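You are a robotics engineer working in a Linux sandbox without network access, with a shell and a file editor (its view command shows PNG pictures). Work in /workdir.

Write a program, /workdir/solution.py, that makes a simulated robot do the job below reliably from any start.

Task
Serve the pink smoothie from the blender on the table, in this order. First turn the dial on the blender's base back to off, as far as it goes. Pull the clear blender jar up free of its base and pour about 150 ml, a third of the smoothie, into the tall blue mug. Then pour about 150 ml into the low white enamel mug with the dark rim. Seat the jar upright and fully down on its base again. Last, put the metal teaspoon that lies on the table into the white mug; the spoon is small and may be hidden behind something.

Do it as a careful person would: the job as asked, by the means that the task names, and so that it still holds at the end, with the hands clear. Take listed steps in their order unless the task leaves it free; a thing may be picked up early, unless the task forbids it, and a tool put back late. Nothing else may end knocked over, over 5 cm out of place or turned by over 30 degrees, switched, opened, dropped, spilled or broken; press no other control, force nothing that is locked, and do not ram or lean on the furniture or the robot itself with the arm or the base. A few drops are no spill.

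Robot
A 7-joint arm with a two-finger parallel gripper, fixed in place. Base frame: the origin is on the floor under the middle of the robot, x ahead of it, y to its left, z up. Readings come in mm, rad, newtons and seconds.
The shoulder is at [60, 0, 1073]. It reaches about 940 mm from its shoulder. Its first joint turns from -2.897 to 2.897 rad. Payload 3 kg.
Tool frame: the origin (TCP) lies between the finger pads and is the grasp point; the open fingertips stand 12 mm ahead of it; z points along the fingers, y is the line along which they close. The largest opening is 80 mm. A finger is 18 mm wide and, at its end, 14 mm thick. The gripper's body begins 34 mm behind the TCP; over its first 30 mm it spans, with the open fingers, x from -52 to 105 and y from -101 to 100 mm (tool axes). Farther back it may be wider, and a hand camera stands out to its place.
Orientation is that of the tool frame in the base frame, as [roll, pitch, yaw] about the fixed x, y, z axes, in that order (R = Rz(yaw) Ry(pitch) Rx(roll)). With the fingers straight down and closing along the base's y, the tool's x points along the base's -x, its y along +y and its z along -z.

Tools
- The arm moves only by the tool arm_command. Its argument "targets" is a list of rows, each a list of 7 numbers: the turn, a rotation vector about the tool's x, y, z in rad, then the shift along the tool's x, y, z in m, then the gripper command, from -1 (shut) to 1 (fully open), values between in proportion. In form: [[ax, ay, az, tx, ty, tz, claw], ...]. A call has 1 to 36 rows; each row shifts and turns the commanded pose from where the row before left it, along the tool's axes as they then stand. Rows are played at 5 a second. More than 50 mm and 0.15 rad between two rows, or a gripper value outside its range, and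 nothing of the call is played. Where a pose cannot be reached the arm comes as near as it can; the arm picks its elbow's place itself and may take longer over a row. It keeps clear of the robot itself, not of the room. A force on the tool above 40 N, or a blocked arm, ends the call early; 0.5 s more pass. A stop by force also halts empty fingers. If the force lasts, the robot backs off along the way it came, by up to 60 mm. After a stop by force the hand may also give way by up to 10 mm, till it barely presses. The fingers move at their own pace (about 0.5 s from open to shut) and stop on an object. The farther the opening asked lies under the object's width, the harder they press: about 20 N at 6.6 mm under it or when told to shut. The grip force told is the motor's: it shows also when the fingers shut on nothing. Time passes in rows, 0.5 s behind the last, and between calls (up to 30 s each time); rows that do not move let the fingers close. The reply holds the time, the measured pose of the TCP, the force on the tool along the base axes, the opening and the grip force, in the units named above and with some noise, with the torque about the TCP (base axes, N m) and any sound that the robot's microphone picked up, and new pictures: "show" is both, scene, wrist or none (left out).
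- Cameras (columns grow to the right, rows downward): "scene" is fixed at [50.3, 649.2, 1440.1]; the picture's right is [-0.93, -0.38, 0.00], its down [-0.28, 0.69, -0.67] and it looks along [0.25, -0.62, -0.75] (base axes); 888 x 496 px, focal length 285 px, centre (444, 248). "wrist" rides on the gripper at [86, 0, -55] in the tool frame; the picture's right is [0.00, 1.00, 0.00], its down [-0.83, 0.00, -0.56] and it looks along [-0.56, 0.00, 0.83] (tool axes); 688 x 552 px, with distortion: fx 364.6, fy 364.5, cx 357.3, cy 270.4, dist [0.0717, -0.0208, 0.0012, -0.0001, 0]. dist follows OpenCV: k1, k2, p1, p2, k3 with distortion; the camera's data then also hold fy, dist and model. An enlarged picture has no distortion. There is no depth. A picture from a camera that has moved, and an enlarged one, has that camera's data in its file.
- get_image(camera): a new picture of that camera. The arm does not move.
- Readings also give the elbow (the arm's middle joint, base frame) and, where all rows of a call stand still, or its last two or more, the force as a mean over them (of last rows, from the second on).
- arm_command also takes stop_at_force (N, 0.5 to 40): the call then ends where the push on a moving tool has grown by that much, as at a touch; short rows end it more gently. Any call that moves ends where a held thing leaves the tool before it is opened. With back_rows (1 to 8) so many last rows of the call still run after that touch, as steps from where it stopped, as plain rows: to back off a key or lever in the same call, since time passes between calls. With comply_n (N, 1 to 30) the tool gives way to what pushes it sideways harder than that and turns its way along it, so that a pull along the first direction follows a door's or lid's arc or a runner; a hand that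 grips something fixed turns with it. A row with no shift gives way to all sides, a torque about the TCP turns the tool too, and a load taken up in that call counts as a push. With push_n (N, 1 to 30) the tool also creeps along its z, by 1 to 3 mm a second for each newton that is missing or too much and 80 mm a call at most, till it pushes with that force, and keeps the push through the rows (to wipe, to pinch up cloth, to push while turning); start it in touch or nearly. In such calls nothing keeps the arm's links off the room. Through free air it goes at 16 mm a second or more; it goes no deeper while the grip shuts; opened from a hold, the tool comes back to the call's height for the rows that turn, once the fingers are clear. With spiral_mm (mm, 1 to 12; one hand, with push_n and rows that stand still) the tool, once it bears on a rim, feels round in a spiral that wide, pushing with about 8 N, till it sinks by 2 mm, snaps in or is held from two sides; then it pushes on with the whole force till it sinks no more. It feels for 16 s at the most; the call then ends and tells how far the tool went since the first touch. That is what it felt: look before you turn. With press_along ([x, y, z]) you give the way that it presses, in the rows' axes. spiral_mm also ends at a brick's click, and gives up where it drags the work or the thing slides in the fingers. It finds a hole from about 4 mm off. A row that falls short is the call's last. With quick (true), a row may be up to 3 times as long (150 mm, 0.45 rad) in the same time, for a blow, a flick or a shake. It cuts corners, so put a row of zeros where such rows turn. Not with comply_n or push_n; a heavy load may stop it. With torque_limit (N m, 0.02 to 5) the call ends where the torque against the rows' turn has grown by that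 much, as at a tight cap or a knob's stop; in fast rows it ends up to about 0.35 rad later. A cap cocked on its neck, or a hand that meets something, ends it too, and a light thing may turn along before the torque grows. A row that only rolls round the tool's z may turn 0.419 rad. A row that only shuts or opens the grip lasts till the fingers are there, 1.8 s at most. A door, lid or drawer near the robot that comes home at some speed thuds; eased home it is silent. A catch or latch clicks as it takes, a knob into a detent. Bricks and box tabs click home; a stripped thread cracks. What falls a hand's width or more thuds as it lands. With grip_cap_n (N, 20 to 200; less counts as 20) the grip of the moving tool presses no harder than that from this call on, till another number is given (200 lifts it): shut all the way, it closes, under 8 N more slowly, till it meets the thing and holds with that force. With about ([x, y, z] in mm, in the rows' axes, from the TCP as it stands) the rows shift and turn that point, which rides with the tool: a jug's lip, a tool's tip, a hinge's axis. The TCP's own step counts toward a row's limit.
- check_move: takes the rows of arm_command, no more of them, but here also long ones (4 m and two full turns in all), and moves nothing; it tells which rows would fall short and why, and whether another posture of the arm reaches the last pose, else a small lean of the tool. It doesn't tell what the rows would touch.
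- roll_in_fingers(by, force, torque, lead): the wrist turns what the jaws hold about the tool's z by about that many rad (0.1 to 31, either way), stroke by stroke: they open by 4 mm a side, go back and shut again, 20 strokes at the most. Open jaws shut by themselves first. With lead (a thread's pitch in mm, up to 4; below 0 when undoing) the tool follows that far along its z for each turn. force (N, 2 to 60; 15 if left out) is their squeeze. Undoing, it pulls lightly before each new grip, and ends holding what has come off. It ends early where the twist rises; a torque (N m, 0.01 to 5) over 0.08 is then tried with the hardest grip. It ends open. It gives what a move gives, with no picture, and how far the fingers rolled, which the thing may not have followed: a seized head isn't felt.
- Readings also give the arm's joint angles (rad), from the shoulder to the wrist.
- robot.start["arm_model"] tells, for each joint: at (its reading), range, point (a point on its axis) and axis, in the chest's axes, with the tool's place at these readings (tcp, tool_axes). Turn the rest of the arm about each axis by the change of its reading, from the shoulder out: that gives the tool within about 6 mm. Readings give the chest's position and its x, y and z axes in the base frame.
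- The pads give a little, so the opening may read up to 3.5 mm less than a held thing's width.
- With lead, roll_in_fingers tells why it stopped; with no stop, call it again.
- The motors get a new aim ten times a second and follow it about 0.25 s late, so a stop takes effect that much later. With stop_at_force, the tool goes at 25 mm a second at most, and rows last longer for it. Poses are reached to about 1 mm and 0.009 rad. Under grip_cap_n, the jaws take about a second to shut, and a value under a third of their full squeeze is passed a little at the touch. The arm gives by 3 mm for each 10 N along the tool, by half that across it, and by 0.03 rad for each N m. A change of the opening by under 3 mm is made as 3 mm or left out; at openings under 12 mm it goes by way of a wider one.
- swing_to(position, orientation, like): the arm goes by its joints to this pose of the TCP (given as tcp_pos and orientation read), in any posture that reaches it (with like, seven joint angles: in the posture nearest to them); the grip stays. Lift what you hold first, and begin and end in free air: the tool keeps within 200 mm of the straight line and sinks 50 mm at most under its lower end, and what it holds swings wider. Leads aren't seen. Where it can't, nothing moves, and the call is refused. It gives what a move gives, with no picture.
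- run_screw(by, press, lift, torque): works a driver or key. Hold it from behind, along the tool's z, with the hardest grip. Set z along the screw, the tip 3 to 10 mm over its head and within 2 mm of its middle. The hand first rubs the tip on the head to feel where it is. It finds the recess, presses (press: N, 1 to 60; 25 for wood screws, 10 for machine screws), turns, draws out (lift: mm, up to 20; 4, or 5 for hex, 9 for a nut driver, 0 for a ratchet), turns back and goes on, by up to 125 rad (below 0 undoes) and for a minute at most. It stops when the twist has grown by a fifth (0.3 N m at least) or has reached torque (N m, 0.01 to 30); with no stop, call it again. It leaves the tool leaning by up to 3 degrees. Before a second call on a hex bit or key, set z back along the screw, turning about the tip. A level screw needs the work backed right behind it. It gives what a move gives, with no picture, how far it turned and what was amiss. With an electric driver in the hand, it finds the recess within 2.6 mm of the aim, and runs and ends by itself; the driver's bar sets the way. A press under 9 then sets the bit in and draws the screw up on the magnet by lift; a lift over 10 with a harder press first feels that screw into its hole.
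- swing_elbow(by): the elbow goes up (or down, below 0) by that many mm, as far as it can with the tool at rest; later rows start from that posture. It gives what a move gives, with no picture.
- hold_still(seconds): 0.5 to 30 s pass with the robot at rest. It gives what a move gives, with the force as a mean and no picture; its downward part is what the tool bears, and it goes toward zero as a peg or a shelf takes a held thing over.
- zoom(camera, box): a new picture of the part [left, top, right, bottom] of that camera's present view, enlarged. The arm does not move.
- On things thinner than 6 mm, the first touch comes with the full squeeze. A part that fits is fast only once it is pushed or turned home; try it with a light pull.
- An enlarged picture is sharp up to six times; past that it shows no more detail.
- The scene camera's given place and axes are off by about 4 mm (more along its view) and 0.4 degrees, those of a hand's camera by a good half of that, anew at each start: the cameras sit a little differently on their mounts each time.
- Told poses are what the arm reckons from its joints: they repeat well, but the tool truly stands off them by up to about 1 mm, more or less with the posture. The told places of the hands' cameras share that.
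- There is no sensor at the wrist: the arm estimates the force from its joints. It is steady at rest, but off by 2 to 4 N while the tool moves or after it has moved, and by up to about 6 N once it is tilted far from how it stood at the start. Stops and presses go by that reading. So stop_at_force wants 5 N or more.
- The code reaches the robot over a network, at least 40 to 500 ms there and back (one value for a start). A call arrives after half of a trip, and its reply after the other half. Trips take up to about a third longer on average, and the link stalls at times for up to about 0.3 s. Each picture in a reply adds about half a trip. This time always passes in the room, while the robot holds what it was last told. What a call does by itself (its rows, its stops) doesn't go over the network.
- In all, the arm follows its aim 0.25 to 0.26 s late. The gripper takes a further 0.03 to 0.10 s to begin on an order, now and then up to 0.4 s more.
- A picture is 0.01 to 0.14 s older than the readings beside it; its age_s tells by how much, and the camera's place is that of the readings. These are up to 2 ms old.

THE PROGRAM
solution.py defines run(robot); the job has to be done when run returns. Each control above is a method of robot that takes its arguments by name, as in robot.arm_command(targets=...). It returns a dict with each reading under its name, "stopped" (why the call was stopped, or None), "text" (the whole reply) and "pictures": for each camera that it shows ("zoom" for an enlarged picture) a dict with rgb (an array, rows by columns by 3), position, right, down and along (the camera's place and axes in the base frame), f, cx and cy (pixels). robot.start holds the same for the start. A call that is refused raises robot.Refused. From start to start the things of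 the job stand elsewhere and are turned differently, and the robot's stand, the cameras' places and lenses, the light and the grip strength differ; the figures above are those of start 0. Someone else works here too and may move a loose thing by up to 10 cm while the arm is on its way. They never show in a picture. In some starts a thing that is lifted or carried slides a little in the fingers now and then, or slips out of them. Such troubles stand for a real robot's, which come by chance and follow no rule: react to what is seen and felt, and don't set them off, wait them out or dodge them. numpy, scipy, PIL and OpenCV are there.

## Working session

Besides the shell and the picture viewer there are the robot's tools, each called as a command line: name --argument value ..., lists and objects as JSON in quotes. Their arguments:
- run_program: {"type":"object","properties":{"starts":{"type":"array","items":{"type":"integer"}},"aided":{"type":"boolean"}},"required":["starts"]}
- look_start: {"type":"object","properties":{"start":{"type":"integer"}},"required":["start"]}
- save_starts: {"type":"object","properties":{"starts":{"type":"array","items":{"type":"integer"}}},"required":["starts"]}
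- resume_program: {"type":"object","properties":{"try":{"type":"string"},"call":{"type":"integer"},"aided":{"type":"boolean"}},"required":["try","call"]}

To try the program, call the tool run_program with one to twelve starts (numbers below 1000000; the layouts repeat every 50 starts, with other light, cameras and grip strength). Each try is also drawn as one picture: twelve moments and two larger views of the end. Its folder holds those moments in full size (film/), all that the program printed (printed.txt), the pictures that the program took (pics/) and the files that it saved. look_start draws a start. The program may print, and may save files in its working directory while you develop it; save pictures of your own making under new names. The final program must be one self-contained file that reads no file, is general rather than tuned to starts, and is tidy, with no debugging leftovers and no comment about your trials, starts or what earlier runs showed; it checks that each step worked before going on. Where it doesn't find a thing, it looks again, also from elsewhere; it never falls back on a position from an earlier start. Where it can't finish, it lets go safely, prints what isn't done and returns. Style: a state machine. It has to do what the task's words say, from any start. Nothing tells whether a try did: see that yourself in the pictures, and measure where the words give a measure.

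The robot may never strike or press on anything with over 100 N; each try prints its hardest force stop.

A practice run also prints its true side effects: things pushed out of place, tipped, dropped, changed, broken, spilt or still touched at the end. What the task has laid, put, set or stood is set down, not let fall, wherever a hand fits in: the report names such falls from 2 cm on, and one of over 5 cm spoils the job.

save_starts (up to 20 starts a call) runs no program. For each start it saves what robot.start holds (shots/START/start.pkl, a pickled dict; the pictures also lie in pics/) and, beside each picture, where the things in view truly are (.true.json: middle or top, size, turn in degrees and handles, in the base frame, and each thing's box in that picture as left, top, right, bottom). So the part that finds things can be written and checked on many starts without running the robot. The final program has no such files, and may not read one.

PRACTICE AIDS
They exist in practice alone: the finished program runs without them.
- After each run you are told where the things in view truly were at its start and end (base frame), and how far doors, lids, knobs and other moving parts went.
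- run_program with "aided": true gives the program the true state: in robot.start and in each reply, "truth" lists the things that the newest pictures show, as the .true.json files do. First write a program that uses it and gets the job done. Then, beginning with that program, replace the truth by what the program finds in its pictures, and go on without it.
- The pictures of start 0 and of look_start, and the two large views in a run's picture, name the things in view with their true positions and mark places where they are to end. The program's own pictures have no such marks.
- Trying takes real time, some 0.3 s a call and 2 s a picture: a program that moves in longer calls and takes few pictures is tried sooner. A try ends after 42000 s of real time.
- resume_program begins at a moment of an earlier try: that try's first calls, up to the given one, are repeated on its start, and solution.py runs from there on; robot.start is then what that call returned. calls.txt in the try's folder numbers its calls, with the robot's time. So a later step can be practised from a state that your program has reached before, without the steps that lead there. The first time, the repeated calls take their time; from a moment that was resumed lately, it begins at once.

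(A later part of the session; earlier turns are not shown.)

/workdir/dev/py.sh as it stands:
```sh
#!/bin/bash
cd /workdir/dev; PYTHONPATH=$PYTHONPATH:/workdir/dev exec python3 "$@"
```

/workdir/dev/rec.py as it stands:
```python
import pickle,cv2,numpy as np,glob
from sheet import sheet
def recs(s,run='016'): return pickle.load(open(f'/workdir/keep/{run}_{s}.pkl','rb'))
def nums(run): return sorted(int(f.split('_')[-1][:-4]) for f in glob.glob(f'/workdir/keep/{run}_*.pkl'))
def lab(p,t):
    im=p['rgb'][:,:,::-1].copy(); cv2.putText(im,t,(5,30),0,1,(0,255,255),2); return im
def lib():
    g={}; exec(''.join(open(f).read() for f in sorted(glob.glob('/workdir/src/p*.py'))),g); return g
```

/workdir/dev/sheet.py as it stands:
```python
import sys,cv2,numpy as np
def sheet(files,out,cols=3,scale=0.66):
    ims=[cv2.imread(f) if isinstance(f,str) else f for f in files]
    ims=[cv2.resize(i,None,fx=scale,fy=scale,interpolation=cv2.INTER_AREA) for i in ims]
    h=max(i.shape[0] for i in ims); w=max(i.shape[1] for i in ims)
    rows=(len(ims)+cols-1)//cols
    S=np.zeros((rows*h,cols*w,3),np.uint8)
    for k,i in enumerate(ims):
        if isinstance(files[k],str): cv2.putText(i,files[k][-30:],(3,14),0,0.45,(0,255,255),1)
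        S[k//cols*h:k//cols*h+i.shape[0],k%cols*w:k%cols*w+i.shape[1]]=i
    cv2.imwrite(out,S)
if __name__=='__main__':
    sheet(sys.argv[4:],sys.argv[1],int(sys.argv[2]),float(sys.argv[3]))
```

View /workdir/start0/pics/000_scene.png

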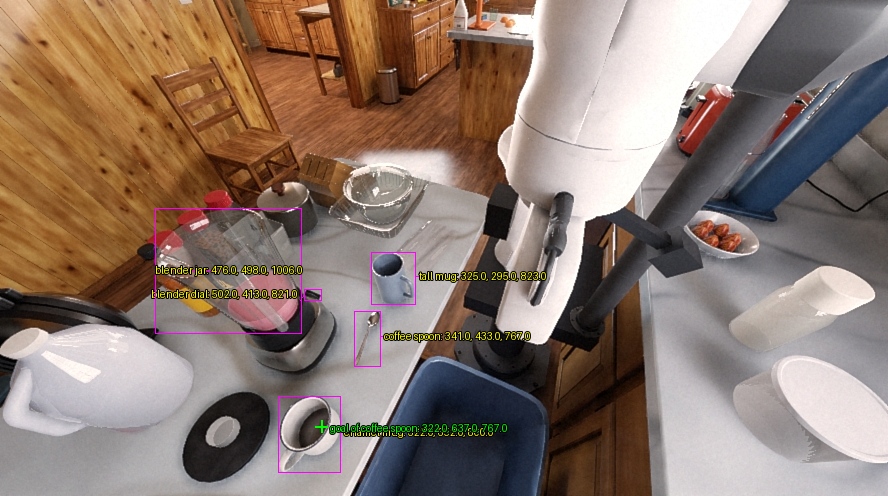

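```bash
cd /workdir; cat dev/e12.py; cat dev/e3.py; ls runs | tail -30; ls keep
```

```text
np.set_printoptions(suppress=True)
def proj(c,P):
    d=np.asarray(P,float)-c['position']; z=d@c['along']
    return np.array([c['cx']+c['f']*(d@c['right'])/z,c['cy']+c['f']*(d@c['down'])/z])
def run(robot):
    import sys; sys.stdout=open('log.txt','w')
    robot=Timed(robot,4500)
    try: job(robot)
    except TimeoutError as e: print(e)
def job(robot):
    zg,t1,t2={0:(128,74.5,78.5),50:(128,74,78),100:(125,75,79),150:(125,74.5,78),200:(128,74.5,78.5),250:(123,73.5,78.5),300:(125,75.5,79.5),350:(128,74.5,79)}[start_no()]
    a=Arm2(robot); B,h,b,w,a.cyl=true_world(a.truth); S=B+UP*135; rec=[]
    def zw(P,n,tag):
        u=proj(a.pic(),P); u=np.clip(u,[n,n*.8],[688-n,552-n*.8]); z=a.zoom([u[0]-n,u[1]-n*.8,u[0]+n,u[1]+n*.8]); rec.append((tag,z,None)); pickle.dump(rec,open('rec.pkl','wb'))
    def mugs(tag):
        for m,hgt,n in ((w,80,'white'),(b,125,'blue')):
            c=m+UP*hgt; p,Q=cam_pose(c+UP*240,c,[1,0,0]); a.travel(p,Q); zw(c,90,tag+n+'0')
            p,Q=cam_pose(c+UP*220-hdir(0)*(150 if n=='white' else 100),c,[1,0,1]); a.go(p,Q); zw(c,90,tag+n+'1')
    if start_no() in (0,50): mugs('empty')
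    b0=32; rel=51+(128-zg)*1.2; hold=lambda r:grip_pose(r,0,zg,3)
    G,R=tool_at(S,jar_frame(-22,0),hold(b0))
    q,_=a.K.solve(np.array([[1.6,0.85,-0.3,1.73,-1.6,1.9,-0.73]]),G+h*100+UP*60,frame(-h,UP))
    a.travel(None,None,q[0]); side=(a.p,a.R); zw(B+UP*190,120,'level0')
    H=hold(b0)
    def jar(tag,rows=1):
        nonlocal H
        a.grip((a.claw+1)*40,rows,show='wrist'); j=a.truth['blender jar']; l=a.last
        J0=a.R@H[1].T; o,J,e=true_jar(j,a.p-J0@H[0],J0); t=np.degrees(np.arccos(J[2,2])); H=((a.p-o)@J,J.T@a.R)
        print(tag,l['clock'],'tilt %.1f'%t,in_hand(o,J,a.p,a.R),'o',(o-S).round(),'e %.1f'%e,'F',l['wrist_force'],l['grip_width'],l['finger_force'],flush=True)
        rec.append((tag,l['pictures']['wrist'],(o,J,a.p,a.R))); pickle.dump(rec,open('rec.pkl','wb'))
        return o,J,t
    a.go(G+h*50,R,step=20,claw=0); a.go(G,R,step=10,hold=1); a.grip(0,2); jar('shut')
    tp=rel-b0
    a.path([tool_at(*pivot_pose(S,-22,t),hold(b0+t)) for t in np.linspace(0,tp,5)[1:]],step=5)
    a.go(a.p+UP*45+h*3,step=6); o,J,t=jar('lifted')
    if t>33 or a.last['grip_width']<10: return
    kup=k=lipkey(o,-22,t)
    def tool(x):
        J=jar_frame(x[3],x[4]); return tool_at(x[:3]-J@LIP,J,H)
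    def to(*ks,hold=0,**kw):
        nonlocal k
        a.path([tool(x) for x in interp([k,*ks],**kw)[1:]],step=45,hold=hold); k=ks[-1]
    def pour(L,az,t0,t1,tag):
        to(np.r_[L+UP*15,az,t0],step=20,turn=.05); jar(tag+' ready')
        to(np.r_[L,az,t1-2],turn=.014); o,J,t=jar(tag+' flow')
        for i in range(3):
            to(np.r_[L,az,t1],turn=.008); o,J,t=jar(tag+' end',5)
            if t>t1-.5 and i: break
        to(np.r_[L+UP*15,az,t1-8],turn=.04,hold=3); jar(tag+' back')
    azb,azw=-45,0
    Lb=b+UP*147-hdir(azb)*12; Lw=w+UP*102-hdir(azw)*12
    to(np.r_[Lb[:2],1150,azb,35],np.r_[Lb+UP*100,azb,50],step=30); jar('over blue')
    pour(Lb,azb,63,t1,'blue')
    to(np.r_[Lb+UP*110,azb,60],np.r_[Lw+UP*150,azw,60],step=30); jar('over white')
    pour(Lw,azw,t1-6,t2,'white')
    to(np.r_[Lw+UP*150,azw,55],kup+[0,0,60,0,0],kup,step=30); o,J,t=jar('above seat')
    if a.last['grip_width']<10: return
    pin=H[0]+H[1][:,2]*3; pin[0]=-103.7
    def seat(t,up=0,back=0):
        o,J=pivot_pose(S,-22,t); Rr=rot([0,1,0],np.radians(tp-t))@H[1]; P=pin+rot([0,1,0],np.radians(tp-t))@(H[0]-pin)
        return tool_at(o+UP*up+h*back,J,(P,Rr))
    a.go(*seat(tp,30,4),step=15); a.go(*seat(tp,3,4),step=10,stop_at_force=15)
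    a.path([seat(t) for t in np.linspace(tp,0,5)[1:]],step=5,stop_at_force=20); o,J,t=jar('seated')
    if t>4: return
    a.grip(40,2); a.go(a.p+h*50,step=20); a.go(*side,show='wrist'); print(a.truth['blender jar']); zw(B+UP*170,120,'level1')
    a.go(G+h*90+UP*150); mugs('full')
def run(robot):
    a=Arm(robot)
    B=np.array([490,500,760.])
    n=hdir(-82); r=hdir(8); ax=n*np.cos(.09)+UP*np.sin(.09); u=np.cross(ax,r)
    front=B+[0,0,60]+n*78.8+ax*23.3
    phi,t=np.radians(-22),np.radians(48)
    up=u*np.cos(phi)+r*np.sin(phi); rt=np.cross(up,ax)
    R=frame(-(ax*np.cos(t)+up*np.sin(t)),ax)
    def tcp(deg,gap=0,e=8.):
        th=np.radians(deg); d=u*np.cos(th)+r*np.sin(th); side=-np.cross(d,ax)
        c=front-d*12+side*(5+gap)
        apex=c-ax*e+up*e/np.tan(t)
        return apex-rt*14+R[:,0]*9-R[:,2]*10
    a.grip(0)
    a.swing(tcp(60,10)+ax*70+UP*100,R); a.say()
    a.go(tcp(60,10)+ax*50,R,hold=2,show='wrist'); a.say()
    a.go(tcp(60,8),R,step=8,hold=3,show='both'); a.say('pre')
    for deg in (60,50,40,30,20,10,5,0,-4,-8,-12):
        a.go(tcp(deg),R,step=1,hold=3,stop_at_force=12); a.say(deg); print('   err',(a.p-tcp(deg)).round(1),[l for l in a.last['text'].split('\n') if 'sound' in l or 'hear' in l], a.truth['blender dial']['now'])
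        if deg in(30,0,-12): a.pic(); print(a.truth['blender dial']['now'])
    a.go(tcp(0,3),R,step=3)
    a.go(tcp(0,3)+ax*50,R,step=10,hold=2,show='wrist'); print(a.truth['blender dial']['now'])
    a.go(tcp(0,3)+ax*70+UP*200,R,claw=1)
    h=hdir(158); G=B+h*103+UP*300; R=frame(-h,UP)
    a.go(B+[-200,-120,360],a.R)
    a.swing(G+h*80+UP*20,R); a.say()
    a.go(G+h*60,R,hold=1,show='both',claw=.2); a.say()
    a.go(G,R,step=12,hold=3,show='wrist'); a.say('at')
    a.grip(0,4); a.say('shut')
    for dz in (2,4,7,10,15,25,40):
        a.go(G+UP*dz,R,step=2,hold=3); a.say(dz); print(a.last['text'].split('\n')[-1][:200])
    a.pic(); a.pic('scene'); print(a.truth['blender jar'])
    a.note(robot.hold_still(seconds=10)); a.say(); a.pic(); print(a.truth['blender jar'])
013_start50
014_start0
014_start100
014_start50
015_start0
015_start100
015_start150
015_start200
015_start250
015_start50
016_start0
016_start100
016_start150
016_start200
016_start250
016_start300
016_start350
016_start50
017_start1
017_start11
017_start12
017_start13
017_start19
017_start2
017_start22
017_start29
017_start3
017_start4
017_start5
017_start7
010
011
013_0
013_100
013_50
014_0
014_100
014_50
016_0.pkl
016_100.pkl
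016_150.pkl
016_200.pkl
016_250.pkl
016_300.pkl
016_350.pkl
016_50.pkl
017_1.pkl
017_11.pkl
017_12.pkl
017_13.pkl
017_19.pkl
017_2.pkl
017_22.pkl
017_29.pkl
017_3.pkl
017_4.pkl
017_5.pkl
017_7.pkl
mount.pk
```

```bash
cd /workdir; cat dev/v6.py dev/v8.py dev/v9.py dev/v7.py; cat dev/lib0.py
```

```text
from rec import *
import time
globals().update(lib())
from data import true_places
np.set_printoptions(suppress=True,precision=1,linewidth=200)
for s in nums('017'):
    D={t:(p,T) for t,p,T in recs(s,'017')}; L=true_places(D['over0'][1]); E=mount_error(Picture(D['over0'][0]),80)
    c=np.r_[L['spoon']['centre'][:2],760]
    o=f'{s:2d}'
    for t in ('over0','over-65','over65'):
        P=Picture(D[t][0],True,E); o+='\n   '; t0=time.time()
        f=spot_smoothie(P); o+=' B '+' '.join(f'{apart(a,L["B"]):.0f}/{q:.2f}' for a,q in f)
        for mug in (Mug('blue',125,39),Mug('white',79,43)):
            f=spot_mug(P,mug,L['B'],480,.25); o+=f' | {mug.name} {int(P.shows(L[mug.name]+UP*mug.height))} '+' '.join(f'{apart(a,L[mug.name]):.0f}/{q:.2f}' for a,q in f)
        t1=time.time()
        f=spot_spoon(P,L['B']+unit(-L['B']*[1,1,0])*100,380); o+=f' | spoon {int(P.shows(c))} '+' '.join(f'{apart(a,c):.0f}/{q:.2f}' for a,w,q in f)
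        o+=f'  {t1-t0:.1f}s {time.time()-t1:.1f}s'
    print(o)
from rec import *
import time
globals().update(lib())
from data import true_places
np.set_printoptions(suppress=True,precision=1,linewidth=200)
ims=[]
for s in nums('017'):
    D={t:(p,T) for t,p,T in recs(s,'017')}; T=D['scene'][1]; L=true_places(T); E=mount_error(Picture(D['over0'][0]),80)
    P=lambda t:Picture(D[t][0],True,E); o=f'{s:2d}'
    for mug in (Mug('blue',125,39,10),Mug('white',80,43,12.6)):
        f=spot_mug(P(mug.name+'z'),mug,L[mug.name],60); mug.at=f[0][0]; h=find_handle(P(mug.name+'z'),mug); th=T['tall mug' if mug.name=='blue' else 'enamel mug']['yaw']
        g=spot_mug(P('over-65'),mug,L[mug.name],60,.2)
        o+=f' {mug.name} {(f[0][0]-L[mug.name])[:2]} {f[0][1]:.2f} {g[0][1] if g else 0:.2f} h {h is not None and wrap(h-th)}'
    B,lv,q=fit_smoothie([P(t) for t in ('over0z','over-65z','dialB')],L['B'],15)
    ks=spot_knob([P('over0z'),P('over-65z')],B); o+=f" knob {wrap(np.array(ks)-L['yaw']+90)}"
    w,out,ang,q=fit_dial(P('dialz'),B,ks[0]); o+=f" dial {wrap(w-L['yaw']+90):.1f} {out:.1f} {ang:.1f} {q:.2f} {dial_pose(B,w,out)[0]-dial_pose(L['B'],L['yaw']-90)[0]}"
    o+=' handle '+' '.join(f"{wrap(w-L['yaw']+30):.0f}/{q:.2f}" for w,q in spot_jar_handle([P('over0z'),P('over-65z')],B)[:2])
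    print(o)
    if s in (1,5,12,13):
        g=grid(L['blue'],300,1.); c=clutter([P(t) for t in ('over0','over-65','over65','blue')],g,L['blue'])
        ims.append(np.hstack([P('over0').sample(g)[::-1,:,::-1],np.dstack([255-c*255]*3)[::-1]]).astype(np.uint8))
sheet(ims,'../tmp/a.jpg',2,.65)
from rec import *
globals().update(lib())
from data import true_places
np.set_printoptions(suppress=True,precision=1,linewidth=200)
MUGS=(Mug('blue',125,39,10),Mug('white',80,43,12.6))
fm=lambda f,t:' '.join(f'{apart(a,t):.0f}/{q:.2f}' for a,q in f[:2])
for s in nums('017'):
    D={t:(p,T) for t,p,T in recs(s,'017')}; T=D['scene'][1]; L=true_places(T); E=mount_error(Picture(D['over0'][0]),80)
    P=lambda t:Picture(D[t][0],True,E); o=f'{s:2d}'
    for mug in MUGS:
        f=spot_mug(P(mug.name+'z'),mug,L[mug.name],60); mug.at=f[0][0]; h=find_handle(P(mug.name+'z'),mug); th=T['tall mug' if mug.name=='blue' else 'enamel mug']['yaw']
        g=spot_mug(P('over-65' if mug.name=='white' else 'over0'),mug,L['B'],480,.2)
        o+=f' | {mug.name} {(f[0][0]-L[mug.name])[:2]} {f[0][1]:.2f} h {"-" if h is None else round(wrap(h-th))} over {fm(g,L[mug.name])}'
    print(o)
M=pickle.load(open('/workdir/keep/mount.pk','rb'))
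tr=dict(blue=np.array([344,291,760.]),white=np.array([321,636,760.]))
for s in (0,50,100,150,300,350):
    D={t:p for t,p,_ in recs(s)}; o=f'{s:3d}'
    for t,k in (('blue ready',0),('blue back',0),('over white',0),('over white',1),('white ready',1),('white back',1)):
        mug=MUGS[k]; o+=f' | {t} {k} '+fm(spot_mug(Picture(D[t],True,M[s]),mug,tr[mug.name],110,.1),tr[mug.name])
    print(o)
from v5 import *
C=[(s,tag,P,x) for s,tag,P,x in cases((0,50,150,250,300,350)) if tag in('over blue','blue ready','blue back','white ready','white end','over white','above seat')]
print(len(C))
F=[]
for s,tag,P,x in C:
    v,q,f,a,S=fit(P); F.append([v,S,P,x])
def pose(P,v):
    at,R=P.tool; f,a=jar_in_hand(v[None]); return at+f@R.T,R@a
keys=list(G['MODEL']); 
def total(m,blur):
    G['MODEL'].update(zip(keys,m)); return np.mean([S.agreement(*pose(P,v),S.fld if blur else S.field)[0] for v,S,P,x in F])
for f in F: f[1].fld=f[1].softened(1)
m=np.array([G['MODEL'][k] for k in keys])
for it in range(4):
    E=np.array([in_hand(*[z[0] for z in pose(P,v)],*P.tool)-in_hand(*x) for v,S,P,x in F]); print('err mean',E.mean(0).round(2).tolist(),'sd',E.std(0).round(2).tolist())
    m,q=refine(lambda m:total(m,it<1),m,np.ones(len(m))*.8,400); print(dict(zip(keys,m.round(1))),q); total(m,0)
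    for f in F:
        v,S,P,x=f; f[0],_=refine(lambda v:S.agreement(*pose(P,v),S.field)[0],v,[.5,.5,.3,.5,.2,.2],300)
for (s,tag,_,_),(v,S,P,x) in zip(C,F):
    f,a=pose(P,v); print(s,tag.ljust(12),v,'tilt err %.2f'%np.degrees(np.arccos(a[0][2,2])-np.arccos(x[1][2,2])),'%.2f'%S.agreement(f,a,S.field)[0])
ims=[draw(F[k][2],*[z[0] for z in pose(F[k][2],F[k][0])])[280:800,400:1040] for k in (1,9,17,25)]
sheet(ims,'../tmp/a.jpg',2,1.1)
import numpy as np, cv2, pickle, json
from scipy.spatial.transform import Rotation as Rot
UP=np.array([0,0,1.])
def unit(v):
    v=np.asarray(v,float); return v/np.linalg.norm(v)
def rot(axis,ang): return Rot.from_rotvec(unit(axis)*ang).as_matrix()
def frame(z,x):
    z=unit(z); x=np.asarray(x,float); x=unit(x-z*(x@z)); return np.column_stack([x,np.cross(z,x),z])
def hdir(deg): return np.array([np.cos(np.radians(deg)),np.sin(np.radians(deg)),0])
CAM_AT=np.array([86.,0,-55]); CAM_TILT=np.arcsin(0.5621)
def cam_pose(eye,target,up):
    R=frame(np.asarray(target,float)-eye,up)@rot([0,1,0],CAM_TILT)
    return eye-R@CAM_AT,R
class Arm:
    def __init__(s,robot):
        s.r=robot; s.last=robot.start; s.claw=1. if s.last['grip_width']>70 else -1.; s.truth={}; s.note(s.last); s.log=[]
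    def note(s,r):
        if 'tcp_pos' in r: s.last=r
        for t in (r.get('truth') or []):
            s.truth[t['name']]=t
        return r
    @property
    def p(s): return np.array(s.last['tcp_pos'],float)
    @property
    def R(s): return Rot.from_euler('xyz',s.last['orientation']).as_matrix()
    def rows(s,poses,step,turn,claw):
        p,R=s.p,s.R; out=[]
        for q,Q in poses:
            w=Rot.from_matrix(R.T@Q).as_rotvec(); d=np.asarray(q)-p
            n=max(1,int(np.ceil(max(np.linalg.norm(d)/step,np.linalg.norm(w)/turn))))
            for i in range(n):
                out.append([*(w/n),*(R.T@d/n/1000),claw]); R=R@Rot.from_rotvec(w/n).as_matrix()
            p=np.asarray(q,float)
        return [[float(v) for v in r] for r in out]
    def path(s,poses,step=40,turn=.14,claw=None,hold=0,show=None,**kw):
        if claw is not None: s.claw=claw
        rows=s.rows(poses,step,turn,s.claw)+[[0.]*6+[s.claw]]*hold
        for i in range(0,len(rows),36):
            k=dict(kw)
            if show and i+36>=len(rows): k['show']=show
            r=s.note(s.r.arm_command(targets=rows[i:i+36],**k))
            if r['stopped']: print('STOP',r['stopped']); break
        return r
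    def go(s,p,R=None,**kw): return s.path([(p,s.R if R is None else R)],**kw)
    def swing(s,p,R,like=None):
        k={} if like is None else {'like':[float(v) for v in like]}
        r=s.note(s.r.swing_to(position=[float(v) for v in p],orientation=[float(v) for v in Rot.from_matrix(R).as_euler('xyz')],**k))
        if r['stopped']: print('STOP',r['stopped'])
        return r
    def grip(s,w,n=1,**kw):
        s.claw=float(w/40-1); return s.note(s.r.arm_command(targets=[[0.]*6+[s.claw]]*n,**kw))
    def pic(s,c='wrist'): return s.note(s.r.get_image(camera=c))['pictures'][c]
    def zoom(s,box,c='wrist'): return s.note(s.r.zoom(camera=c,box=[int(v) for v in box]))['pictures']['zoom']
    def say(s,tag=''):
        l=s.last; print(tag,'t',l['clock'],'p',l['tcp_pos'],'F',l['wrist_force'],'T',l['ft_torque'],'w',l['grip_width'],l['finger_force'],'q',l['joint angles'])
```

```bash
cd /workdir/runs; ls 015_start200 016_start200; cat 016_start200/log.txt; cat 015_start200/printed.txt | cut -c1-220 | head -90; cat 016_start50/log.txt
```

```text
015_start200:
calls.txt
film.png
printed.txt
solution.py
timing.txt

016_start200:
calls.txt
film.png
log.txt
printed.txt
rec.pkl
solution.py
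timing.txt
  swing 2.2 qerr 0.233
  swing 4.4 qerr 0.021
shut 11.6 tilt 0.0 [ 32.1   0.6   0.1 127.6  -2.3] o [-2. -0. -0.] e 0.5 F [0.4, 1.1, 2.9] 15.8 43.2
STOP stopped in row 8: the held thing left the tool; the commanded pose is now the measured one
lifted 18.9 tilt 28.6 [ 60.1  -7.3  -0.7 146.3  28.4] o [-19.   2.  25.] e 0.6 F [-0.5, 0.3, 5.5] 0.0 33.0
  swing 2.1 qerr 0.215
  swing 4.3 qerr 0.03
== psi 0 z0 0
shut tilt 0.2 [ 2.800e+01  1.000e-01  0.000e+00  1.709e+02 -3.500e+00] o [-1. -0.  0.] e 0.7 F [-0.1, 1.0, 6.1] 15.8 43.2
lifted tilt 9.0 [ 37.   -1.7  -1.8 171.3  -3.2] o [  6.  -3. 108.] e 0.5 F [1.4, -1.1, -6.0] 16.0 43.2
36 tilt 42.3 [ 3.46e+01  1.00e-01  3.00e-01  1.71e+02 -2.40e+00] o [-98.  41. 127.] e 0.3 F [1.5, 0.2, -7.1] 16.0 43.5
46 tilt 52.2 [ 3.430e+01  1.000e-01  8.000e-01  1.716e+02 -3.100e+00] o [-128.   56.  136.] e 0.4 F [2.7, 1.7, -7.0] 16.0 43.3
52 tilt 58.2 [ 3.410e+01 -1.000e-01  1.000e-01  1.717e+02 -2.700e+00] o [-146.   62.  145.] e 0.3 F [0.9, 1.2, -7.2] 16.0 43.2
back tilt 15.1 [ 43.3  -2.   -2.5 176.4   6.8] o [-6. -2. 93.] e 0.5 F [1.6, 1.6, -5.5] 15.8 43.1
seated tilt 2.1 [ 34.9  -1.6  -1.3 177.8   6.2] o [ 1. -3.  1.] e 0.3 F [-0.6, 2.4, 6.4] 15.8 42.8
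== psi 0 z0 3
shut tilt 0.1 [ 2.790e+01 -2.000e-01  1.000e-01  1.696e+02  6.000e-01] o [ 1. -0. -0.] e 0.4 F [0.9, -0.2, 4.0] 16.0 43.0
STOP stopped in row 4: the held thing left the tool; the commanded pose is now the measured one
lifted tilt 0.0 [ 2.810e+01 -5.800e+00  1.000e-01  2.798e+02 -3.700e+01] o [-3.  1. -0.] e 0.4 F [1.0, 0.9, 4.6] 0.0 33.2
36 tilt 0.0 [-7.800e+00 -6.100e+00  3.000e-01  3.081e+02 -3.720e+01] o [-3.  1. -0.] e 0.4 F [2.5, 1.7, 2.5] 0.0 33.0
46 tilt 0.0 [-1.780e+01 -5.600e+00 -1.000e-01  3.074e+02 -3.720e+01] o [-3.  1. -0.] e 0.5 F [2.3, 0.7, 2.6] 0.0 33.1
52 tilt 0.0 [-2.380e+01 -5.700e+00  3.000e-01  3.068e+02 -3.680e+01] o [-3.  1. -0.] e 0.5 F [1.6, 1.3, 2.8] 0.0 32.9
back tilt 0.0 [ 2.790e+01 -5.700e+00 -1.000e-01  2.808e+02 -3.680e+01] o [-3.  1. -0.] e 0.4 F [-0.5, 0.7, 3.0] 0.0 32.8
seated tilt 0.0 [ 15.5 -11.4  -0.  280.8  -2.3] o [-3.  1. -0.] e 0.4 F [1.6, 0.2, 3.2] 0.0 33.0
== psi 35 z0 3
shut tilt 0.1 [ 2.810e+01  3.480e+01 -1.000e-01  1.703e+02 -3.400e+00] o [-3.  0. -0.] e 0.4 F [-1.0, 2.8, 5.6] 16.0 43.9
lifted tilt 8.9 [ 37.6  33.5  -1.7 169.4  -0.6] o [  6.  -1. 109.] e 0.4 F [0.3, -0.3, -5.2] 16.2 43.0
36 tilt 43.0 [ 35.6  33.9  -0.7 169.3  -1.6] o [-103.   36.  128.] e 0.3 F [-0.3, 0.6, -5.8] 16.2 43.0
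46 tilt 53.9 [ 34.5  34.5   0.2 169.2  -2.4] o [-137.   46.  138.] e 0.5 F [1.0, 1.1, -7.2] 16.2 42.5
52 tilt 53.8 [ 28.1  33.4  -1.6 169.8   1. ] o [-133.   55.  136.] e 0.4 F [1.8, 2.2, -7.9] 16.2 43.3
back tilt 9.2 [ 37.9  35.   -2.1 169.6   0.6] o [  5.  -7. 108.] e 0.7 F [-0.4, 0.4, -5.3] 16.2 43.1
seated tilt 2.1 [ 29.5  33.4  -0.4 169.    0.7] o [-4. -3.  2.] e 0.3 F [-1.3, -1.7, 7.9] 16.2 42.8
  swing 2.2 qerr 0.106
  swing 4.4 qerr 0.005
  swing 9.1 qerr 0.051
  swing 13.8 qerr 0.039
shut 19.2 tilt 0.0 [ 32.   -0.2  -0.1 128.   -0.8] o [-0. -0. -0.] e 0.4 F [1.9, -0.4, -1.9] 15.8 40.2
lifted 25.9 tilt 21.4 [ 48.7 -15.9 -13.2 130.2  -1. ] o [-11. -24.  63.] e 4.4 F [2.4, -1.5, -12.7] 16.0 40.0
over blue 30.9 tilt 51.4 [ 49.2   0.4  -0.1 128.4  -1.2] o [-289.  -30.   28.] e 0.4 F [5.0, 0.1, -11.4] 16.0 40.1
blue ready 33.5 tilt 62.9 [ 49.3   0.4   0.  128.3  -1.3] o [-319.  -37.   -9.] e 0.3 F [3.5, -0.9, -11.3] 16.0 39.5
blue flow 37.3 tilt 72.0 [ 49.    0.1  -0.3 128.4  -1.4] o [-321.  -36.   12.] e 0.4 F [3.0, 0.0, -11.4] 16.0 40.7
blue end 40.5 tilt 74.2 [ 49.4   0.3   0.1 127.9  -1.3] o [-320.  -33.   21.] e 0.3 F [2.9, 0.0, -10.0] 16.0 39.4
blue end 42.9 tilt 73.9 [ 49.2   0.    0.1 128.3  -1.6] o [-320.  -35.   21.] e 0.5 F [3.9, 0.5, -10.5] 16.0 40.0
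blue back 45.7 tilt 66.3 [ 49.3   0.3  -0.1 128.4  -0.8] o [-319.  -34.    3.] e 0.3 F [5.9, -1.0, -9.4] 16.0 39.8
over white 50.2 tilt 60.3 [ 49.5   1.8   1.4 128.1  -1.5] o [-411.  139.   69.] e 0.5 F [3.4, -0.6, -12.1] 16.0 39.9
white ready 53.0 tilt 67.6 [ 49.3   1.2   1.  127.8  -1.6] o [-414.  135.  -34.] e 0.4 F [2.2, -1.6, -9.6] 16.0 40.1
white flow 56.4 tilt 75.9 [ 49.3   0.2  -0.1 127.9  -1.4] o [-414.  134.  -16.] e 0.4 F [2.6, -2.2, -10.4] 16.0 40.3
white end 59.6 tilt 78.3 [ 49.3   1.5   0.7 127.9  -1.5] o [-415.  137.   -8.] e 0.6 F [0.9, -1.5, -9.6] 16.0 40.2
white end 62.0 tilt 77.7 [ 49.1   0.9   0.4 128.2  -1. ] o [-413.  136.   -9.] e 0.3 F [3.0, -1.6, -10.3] 16.0 40.2
white back 64.8 tilt 70.1 [ 49.   -0.4  -0.5 128.4  -1.3] o [-416.  134.  -26.] e 0.3 F [2.5, -0.3, -9.1] 16.0 40.3
above seat 70.8 tilt 22.2 [ 49.5  -2.3  -2.2 128.4  -1.2] o [-15. -27.  62.] e 0.4 F [1.3, 0.0, -9.5] 16.0 40.0
seated 78.2 tilt 1.5 [ 33.5  -0.1  -2.8 127.3  -1.3] o [-5. -2.  1.] e 0.5 F [3.1, 2.8, 0.7] 15.8 40.3
{'name': 'blender jar', 'centre': [475.0, 499.0, 1006.0], 'size': [177.0, 148.0, 223.0], 'yaw': 6.0, 'tilt': 0, 'foot_top_z': [895.0, 1118.0], 'handles': [[395.0, 543.0, 1022.0]]}
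  swing 86.4 qerr 0.01
  swing 91.4 qerr 0.059
```

```bash
cd /workdir/runs; cat 016_start200/calls.txt | cut -c1-200 | tail -12; cat 016_start50/timing.txt | tail -50; cat 017_start1/log.txt | head -30
```

```text
1 2.2 s swing_to
2 4.4 s swing_to
3 4.7 s get_image
4 5.1 s zoom
5 7.0 s arm_command
6 9.2 s arm_command
7 10.6 s arm_command
8 11.6 s arm_command
9 15.6 s arm_command
10 17.9 s arm_command
11 18.9 s arm_command
22 arm_command  at 59 real 6.7 sim 2.2 clock 25.2
23 arm_command wrist at 66 real 5.2 sim 0.7 clock 25.9
24 arm_command  at 71 real 14.6 sim 4.2 clock 30.1
25 arm_command wrist at 86 real 4.2 sim 0.8 clock 30.9
26 arm_command  at 90 real 48.4 sim 1.8 clock 32.7
27 arm_command wrist at 138 real 71.7 sim 0.8 clock 33.5
28 arm_command  at 210 real 261.4 sim 3.0 clock 36.5
29 arm_command wrist at 471 real 88.4 sim 0.8 clock 37.3
30 arm_command  at 560 real 181.6 sim 1.6 clock 38.9
31 arm_command wrist at 741 real 161.5 sim 1.6 clock 40.5
32 arm_command  at 903 real 84.2 sim 0.8 clock 41.3
33 arm_command wrist at 987 real 181.3 sim 1.6 clock 42.9
34 arm_command  at 1168 real 176.4 sim 2.0 clock 44.9
35 arm_command wrist at 1345 real 46.7 sim 0.8 clock 45.7
36 arm_command  at 1392 real 227.4 sim 3.8 clock 49.5
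37 arm_command wrist at 1619 real 10.4 sim 0.7 clock 50.2
38 arm_command  at 1629 real 107.9 sim 2.1 clock 52.3
39 arm_command wrist at 1737 real 62.1 sim 0.7 clock 53.0
40 arm_command  at 1800 real 213.5 sim 2.7 clock 55.7
41 arm_command wrist at 2013 real 92.8 sim 0.7 clock 56.4
42 arm_command  at 2106 real 213.5 sim 1.7 clock 58.1
43 arm_command wrist at 2319 real 191.1 sim 1.5 clock 59.6
44 arm_command  at 2511 real 98.4 sim 0.9 clock 60.5
45 arm_command wrist at 2609 real 205.2 sim 1.5 clock 62.0
46 arm_command  at 2814 real 241.0 sim 2.0 clock 64.0
47 arm_command wrist at 3055 real 64.4 sim 0.8 clock 64.8
48 arm_command  at 3120 real 264.4 sim 5.2 clock 70.0
49 arm_command wrist at 3384 real 16.4 sim 0.8 clock 70.8
50 arm_command  at 3400 real 16.9 sim 1.2 clock 72.0
51 arm_command  at 3417 real 28.9 sim 1.8 clock 73.8
52 arm_command  at 3446 real 46.9 sim 3.6 clock 77.4
53 arm_command wrist at 3493 real 12.9 sim 0.8 clock 78.2
54 arm_command  at 3506 real 27.4 sim 2.2 clock 80.4
55 arm_command  at 3534 real 13.6 sim 1.2 clock 81.6
56 arm_command wrist at 3547 real 20.1 sim 1.4 clock 83.0
57 get_image  at 3567 real 3.5 sim 0.0 clock 83.0
58 zoom  at 3571 real 3.0 sim 0.0 clock 83.0
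59 arm_command  at 3574 real 17.5 sim 1.4 clock 84.4
60 swing_to  at 3591 real 24.3 sim 2.0 clock 86.4
61 get_image  at 3616 real 2.2 sim 0.0 clock 86.4
62 zoom  at 3618 real 2.4 sim 0.0 clock 86.4
63 arm_command  at 3620 real 19.2 sim 1.8 clock 88.2
64 get_image  at 3640 real 7.2 sim 0.0 clock 88.2
65 zoom  at 3647 real 2.5 sim 0.0 clock 88.2
66 swing_to  at 3649 real 31.4 sim 3.2 clock 91.4
67 get_image  at 3681 real 2.3 sim 0.0 clock 91.4
68 zoom  at 3683 real 3.2 sim 0.0 clock 91.4
69 arm_command  at 3686 real 12.9 sim 1.6 clock 93.0
70 get_image  at 3699 real 1.9 sim 0.0 clock 93.0
71 zoom  at 3701 real 2.8 sim 0.0 clock 93.0
  swing 1.6 qerr 0.062 None
over 0 True 0.058983629999999954
  swing 4.0 qerr 0.005 None
over -65 True 0.058522885999999996
  swing 5.8 qerr 0.006 None
over 65 True 0.059349586000000065
  swing 7.9 qerr 0.009 None
  swing 9.7 qerr 0.023 None
dial True
  swing 12.2 qerr 0.014 None
  swing 14.0 qerr 0.013 None
blue True
  swing 15.5 qerr 0.059 None
  swing 16.6 qerr 0.008 None
spoon True
  swing 18.8 qerr 0.183 None
  swing 20.9 qerr 0.03 None
white True
  swing 22.8 qerr 0.004 None
side 0
```

```bash
cd /workdir; python3 -c "
import numpy,scipy,cv2,sys;print(numpy.__version__,scipy.__version__,cv2.__version__,sys.version)"; cat dev/v5.py; dev/py.sh -c "
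from rec import *
for t,p,T in recs(1,'017'): print(t,p['rgb'].shape,{k:(np.round(v,1).tolist() if not isinstance(v,str) and v is not None else v) for k,v in p.items() if k in ('f','cx','cy','age_s')})
print(T)
print([t for t,p,T in recs(50)])
"
```

```text
2.3.5 1.16.1 4.12.0 3.13.15 (main, Aug  5 2026, 12:25:43) [GCC 15.3.0]
from rec import *
import time,sys
globals().update(G:=lib())
np.set_printoptions(suppress=True,precision=1,linewidth=200)
M=pickle.load(open('/workdir/keep/mount.pk','rb'))
def in_hand(o,J,p,R):
    u=J[:,2]@R; rel=np.degrees(np.arctan2(u[2],u[0])); pry=np.degrees(np.arcsin(u[1]))
    z=R[:,2]@J; psi=np.degrees(np.arctan2(z[1],z[0])); c=(p+R[:,2]*3-o)@J
    d=(o+J@[-103.7,0,c[2]]-p-R[:,2]*3)@R
    return np.array([c[2],d[2]*u[0]-d[0]*u[2],rel,psi,pry])
def cases(starts=(0,50,100,150,300,350)):
  for s in starts:
    for tag,p,x in recs(s):
        if x and tag not in('shut','seated','lifted'): yield s,tag,Picture(p,True,M[s]),x
def fit(P,guess=(126,0,0,0,0,0),spread=(5,4,2,10,.7,.4)):
    at,R=P.tool; S=JarSight(P,at+R@[80,0,100])
    def poses(v): f,a=jar_in_hand(v); return at+f@R.T,R@a
    v,q=S.search(poses,np.array(guess,float),np.array(spread,float),np.random.default_rng(0)); f,a=poses(v[None]); return v,q,f[0],a[0],S
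def draw(P,f,a):
    im=cv2.resize(P.rgb[:,:,::-1].astype(np.uint8),None,fx=2,fy=2,interpolation=cv2.INTER_CUBIC)
    pts,_=jar_outline(((P.eye-f)@a)[None])
    for u in P.pixels(f+np.vstack([pts[0],jar_marks()])@a.T)*2: cv2.circle(im,(int(u[0]),int(u[1])),1,(0,255,0),-1)
    return im
if __name__=='__main__':
  ims=[]
  for k,(s,tag,P,x) in enumerate(cases((100,150,350))):
    if k%2: continue
    t=time.time(); v,q,f,a,S=fit(P); tr=in_hand(*x); e=in_hand(f,a,*P.tool)
    print(s,tag.ljust(12),'%.2f'%q,'true',tr,'err',e-tr,'tilt %.1f'%(np.degrees(np.arccos(a[2,2])-np.arccos(x[1][2,2]))),'lip',f+a@LIP-x[0]-x[1]@LIP,'%.1fs'%(time.time()-t))
    if k%6==0: ims.append(draw(P,f,a)[280:800,400:1040])
  sheet(ims[:6],'../tmp/a.jpg',3,.8)
over0 (552, 688, 3) {'f': 364.6, 'cx': 357.3, 'cy': 270.4, 'age_s': 0.0}
over0z (548, 688, 3) {'f': 903.0, 'cx': 361.5, 'cy': 72.8, 'age_s': 0.0}
over-65 (552, 688, 3) {'f': 364.6, 'cx': 357.3, 'cy': 270.4, 'age_s': 0.0}
over-65z (548, 688, 3) {'f': 898.5, 'cx': 496.5, 'cy': 101.7, 'age_s': 0.0}
over65 (552, 688, 3) {'f': 364.6, 'cx': 357.3, 'cy': 270.4, 'age_s': 0.0}
over65z (548, 688, 3) {'f': 742.9, 'cx': 154.9, 'cy': 534.5, 'age_s': 0.0}
dial (552, 688, 3) {'f': 364.6, 'cx': 357.3, 'cy': 270.4, 'age_s': 0.0}
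dialz (548, 688, 3) {'f': 1525.5, 'cx': 338.9, 'cy': 632.0, 'age_s': 0.0}
dialB (548, 688, 3) {'f': 734.6, 'cx': 137.6, 'cy': 307.3, 'age_s': 0.0}
blue (552, 688, 3) {'f': 364.6, 'cx': 357.3, 'cy': 270.4, 'age_s': 0.0}
bluez (548, 688, 3) {'f': 793.0, 'cx': 344.5, 'cy': 457.4, 'age_s': 0.0}
spoon (552, 688, 3) {'f': 364.6, 'cx': 357.3, 'cy': 270.4, 'age_s': 0.0}
spoonz (548, 688, 3) {'f': 934.3, 'cx': 343.4, 'cy': 495.0, 'age_s': 0.0}
white (552, 688, 3) {'f': 364.6, 'cx': 357.3, 'cy': 270.4, 'age_s': 0.0}
whitez (548, 688, 3) {'f': 793.0, 'cx': 346.5, 'cy': 457.4, 'age_s': 0.0}
side (552, 688, 3) {'f': 364.6, 'cx': 357.3, 'cy': 270.4, 'age_s': 0.0}
sidez (548, 688, 3) {'f': 664.6, 'cx': 346.0, 'cy': 276.7, 'age_s': 0.0}
scene (496, 888, 3) {'f': 340.7, 'cx': 444.0, 'cy': 248.0, 'age_s': 0.1}
{'blender dial': {'name': 'blender dial', 'centre': [502.0, 363.0, 821.0], 'handles': [[503.0, 357.0, 821.0]], 'moves': 'turns', 'axis': [-0.14, 0.99, -0.09], 'pivot': [501.0, 372.0, 820.0], 'now': 60.0, 'shut_open': [0.0, 60.0]}, 'blender jar': {'name': 'blender jar', 'centre': [476.0, 448.0, 1006.0], 'size': [177.0, 148.0, 223.0], 'yaw': 8.0, 'tilt': 0, 'foot_top_z': [895.0, 1118.0], 'handles': [[394.0, 489.0, 1022.0]]}, 'tall mug': {'name': 'tall mug', 'centre': [457.0, 264.0, 823.0], 'size': [117.0, 78.0, 125.0], 'yaw': -63.0, 'tilt': 0, 'foot_top_z': [760.0, 885.0], 'handles': [[481.0, 219.0, 831.0]]}, 'enamel mug': {'name': 'enamel mug', 'centre': [309.0, 576.0, 800.0], 'size': [118.0, 86.0, 80.0], 'yaw': 155.0, 'tilt': 0, 'foot_top_z': [760.0, 840.0], 'handles': [[258.0, 600.0, 811.0]]}, 'coffee spoon': {'name': 'coffee spoon', 'centre': [300.0, 346.0, 767.0], 'size': [140.0, 29.0, 14.0], 'yaw': -7.0, 'tilt': 0, 'foot_top_z': [760.0, 774.0], 'handles': [[281.0, 348.0, 767.0]]},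 'casserole lid': {'name': 'casserole lid', 'centre': [535.0, -35.0, 919.0], 'size': [222.0, 222.0, 65.0], 'yaw': 0.0, 'tilt': 0, 'foot_top_z': [886.0, 951.0], 'handles': [[535.0, -35.0, 943.0]]}, 'glass casserole': {'name': 'glass casserole', 'centre': [535.0, -35.0, 828.0], 'size': [224.0, 224.0, 126.0], 'yaw': 0.0, 'tilt': 0, 'foot_top_z': [765.0, 891.0]}, 'small pot lid': {'name': 'small pot lid', 'centre': [785.0, 125.0, 893.0], 'size': [148.0, 148.0, 47.0], 'yaw': 0.0, 'tilt': 0, 'foot_top_z': [870.0, 917.0], 'handles': [[785.0, 125.0, 909.0]]}, 'ribbed baking dish': {'name': 'ribbed baking dish', 'centre': [540.0, -55.0, 799.0], 'size': [250.0, 332.0, 78.0], 'yaw': 2.0, 'tilt': 0, 'foot_top_z': [760.0, 838.0]}, 'red cap': {'name': 'red cap', 'centre': [872.0, 250.0, 935.0], 'size': [56.0, 56.0, 19.0], 'yaw': 0.0, 'tilt': 0, 'foot_top_z': [925.0, 944.0]}, 'white cap': {'name': 'white cap', 'centre': [685.0, 665.0, 1029.0], 'size': [42.0, 42.0, 13.0], 'yaw': 20.0, 'tilt': 0, 'foot_top_z': [1022.0, 1035.0]}, 'lid': {'name': 'lid', 'centre': [765.0, 465.0, 988.0], 'size': [32.0, 32.0, 16.0], 'yaw': 50.0, 'tilt': 0, 'foot_top_z': [980.0, 996.0]}, 'clear food tub': {'name': 'clear food tub', 'centre': [753.0, 272.0, 820.0], 'size': [130.0, 100.0, 120.0], 'yaw': 0.0, 'tilt': 0, 'foot_top_z': [760.0, 880.0]}, 'clear bag': {'name': 'clear bag', 'centre': [665.0, 375.0, 808.0], 'corners': [[727.0, 425.0, 792.0], [602.0, 425.0, 871.0], [602.0, 325.0, 761.0], [727.0, 325.0, 761.0]], 'top_z': 871.0}, 'napkin ring': {'name': 'napkin ring', 'centre': [691.0, 375.0, 777.0], 'size': [42.0, 42.0, 30.0], 'yaw': 0.0, 'tilt': 1, 'foot_top_z': [761.0, 792.0]}, 'steel pot': {'name': 'steel pot', 'centre': [785.0, 125.0, 817.0], 'size': [144.0, 144.0, 115.0], 'yaw': 0.0, 'tilt': 0, 'foot_top_z':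 [760.0, 875.0]}, 'cordless blender': {'name': 'cordless blender', 'centre': [490.0, 450.0, 838.0], 'size': [168.0, 168.0, 156.0], 'yaw': 8.0, 'tilt': 0, 'foot_top_z': [760.0, 916.0]}, 'vinegar bottle': {'name': 'vinegar bottle', 'centre': [765.0, 465.0, 876.0], 'size': [68.0, 68.0, 233.0], 'yaw': 50.0, 'tilt': 0, 'foot_top_z': [760.0, 993.0]}, 'clear wrap': {'name': 'clear wrap', 'centre': [336.0, 50.0, 763.0], 'corners': [[284.0, 168.0, 762.0], [254.0, -50.0, 760.0], [387.0, -68.0, 761.0], [419.0, 149.0, 760.0]], 'top_z': 771.0, 'own_corners': [[254.0, -50.0, 760.0], [387.0, -68.0, 761.0], [419.0, 149.0, 760.0], [284.0, 168.0, 762.0]], 'lies_open': 0.97}, 'blender lid': {'name': 'blender lid', 'centre': [485.0, 660.0, 777.0], 'size': [152.0, 152.0, 34.0], 'yaw': 0.0, 'tilt': 0, 'foot_top_z': [760.0, 794.0], 'handles': [[485.0, 660.0, 784.0]]}, 'gallon jug': {'name': 'gallon jug', 'centre': [680.0, 677.0, 891.0], 'size': [152.0, 171.0, 262.0], 'yaw': 20.0, 'tilt': 0, 'foot_top_z': [760.0, 1022.0], 'handles': [[657.0, 743.0, 930.0]]}}
['emptywhite0', 'emptywhite1', 'emptyblue0', 'emptyblue1', 'level0', 'shut', 'lifted', 'over blue', 'blue ready', 'blue flow', 'blue end', 'blue end', 'blue back', 'over white', 'white ready', 'white flow', 'white end', 'white end', 'white back', 'above seat', 'seated', 'level1', 'fullwhite0', 'fullwhite1', 'fullblue0', 'fullblue1']
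```

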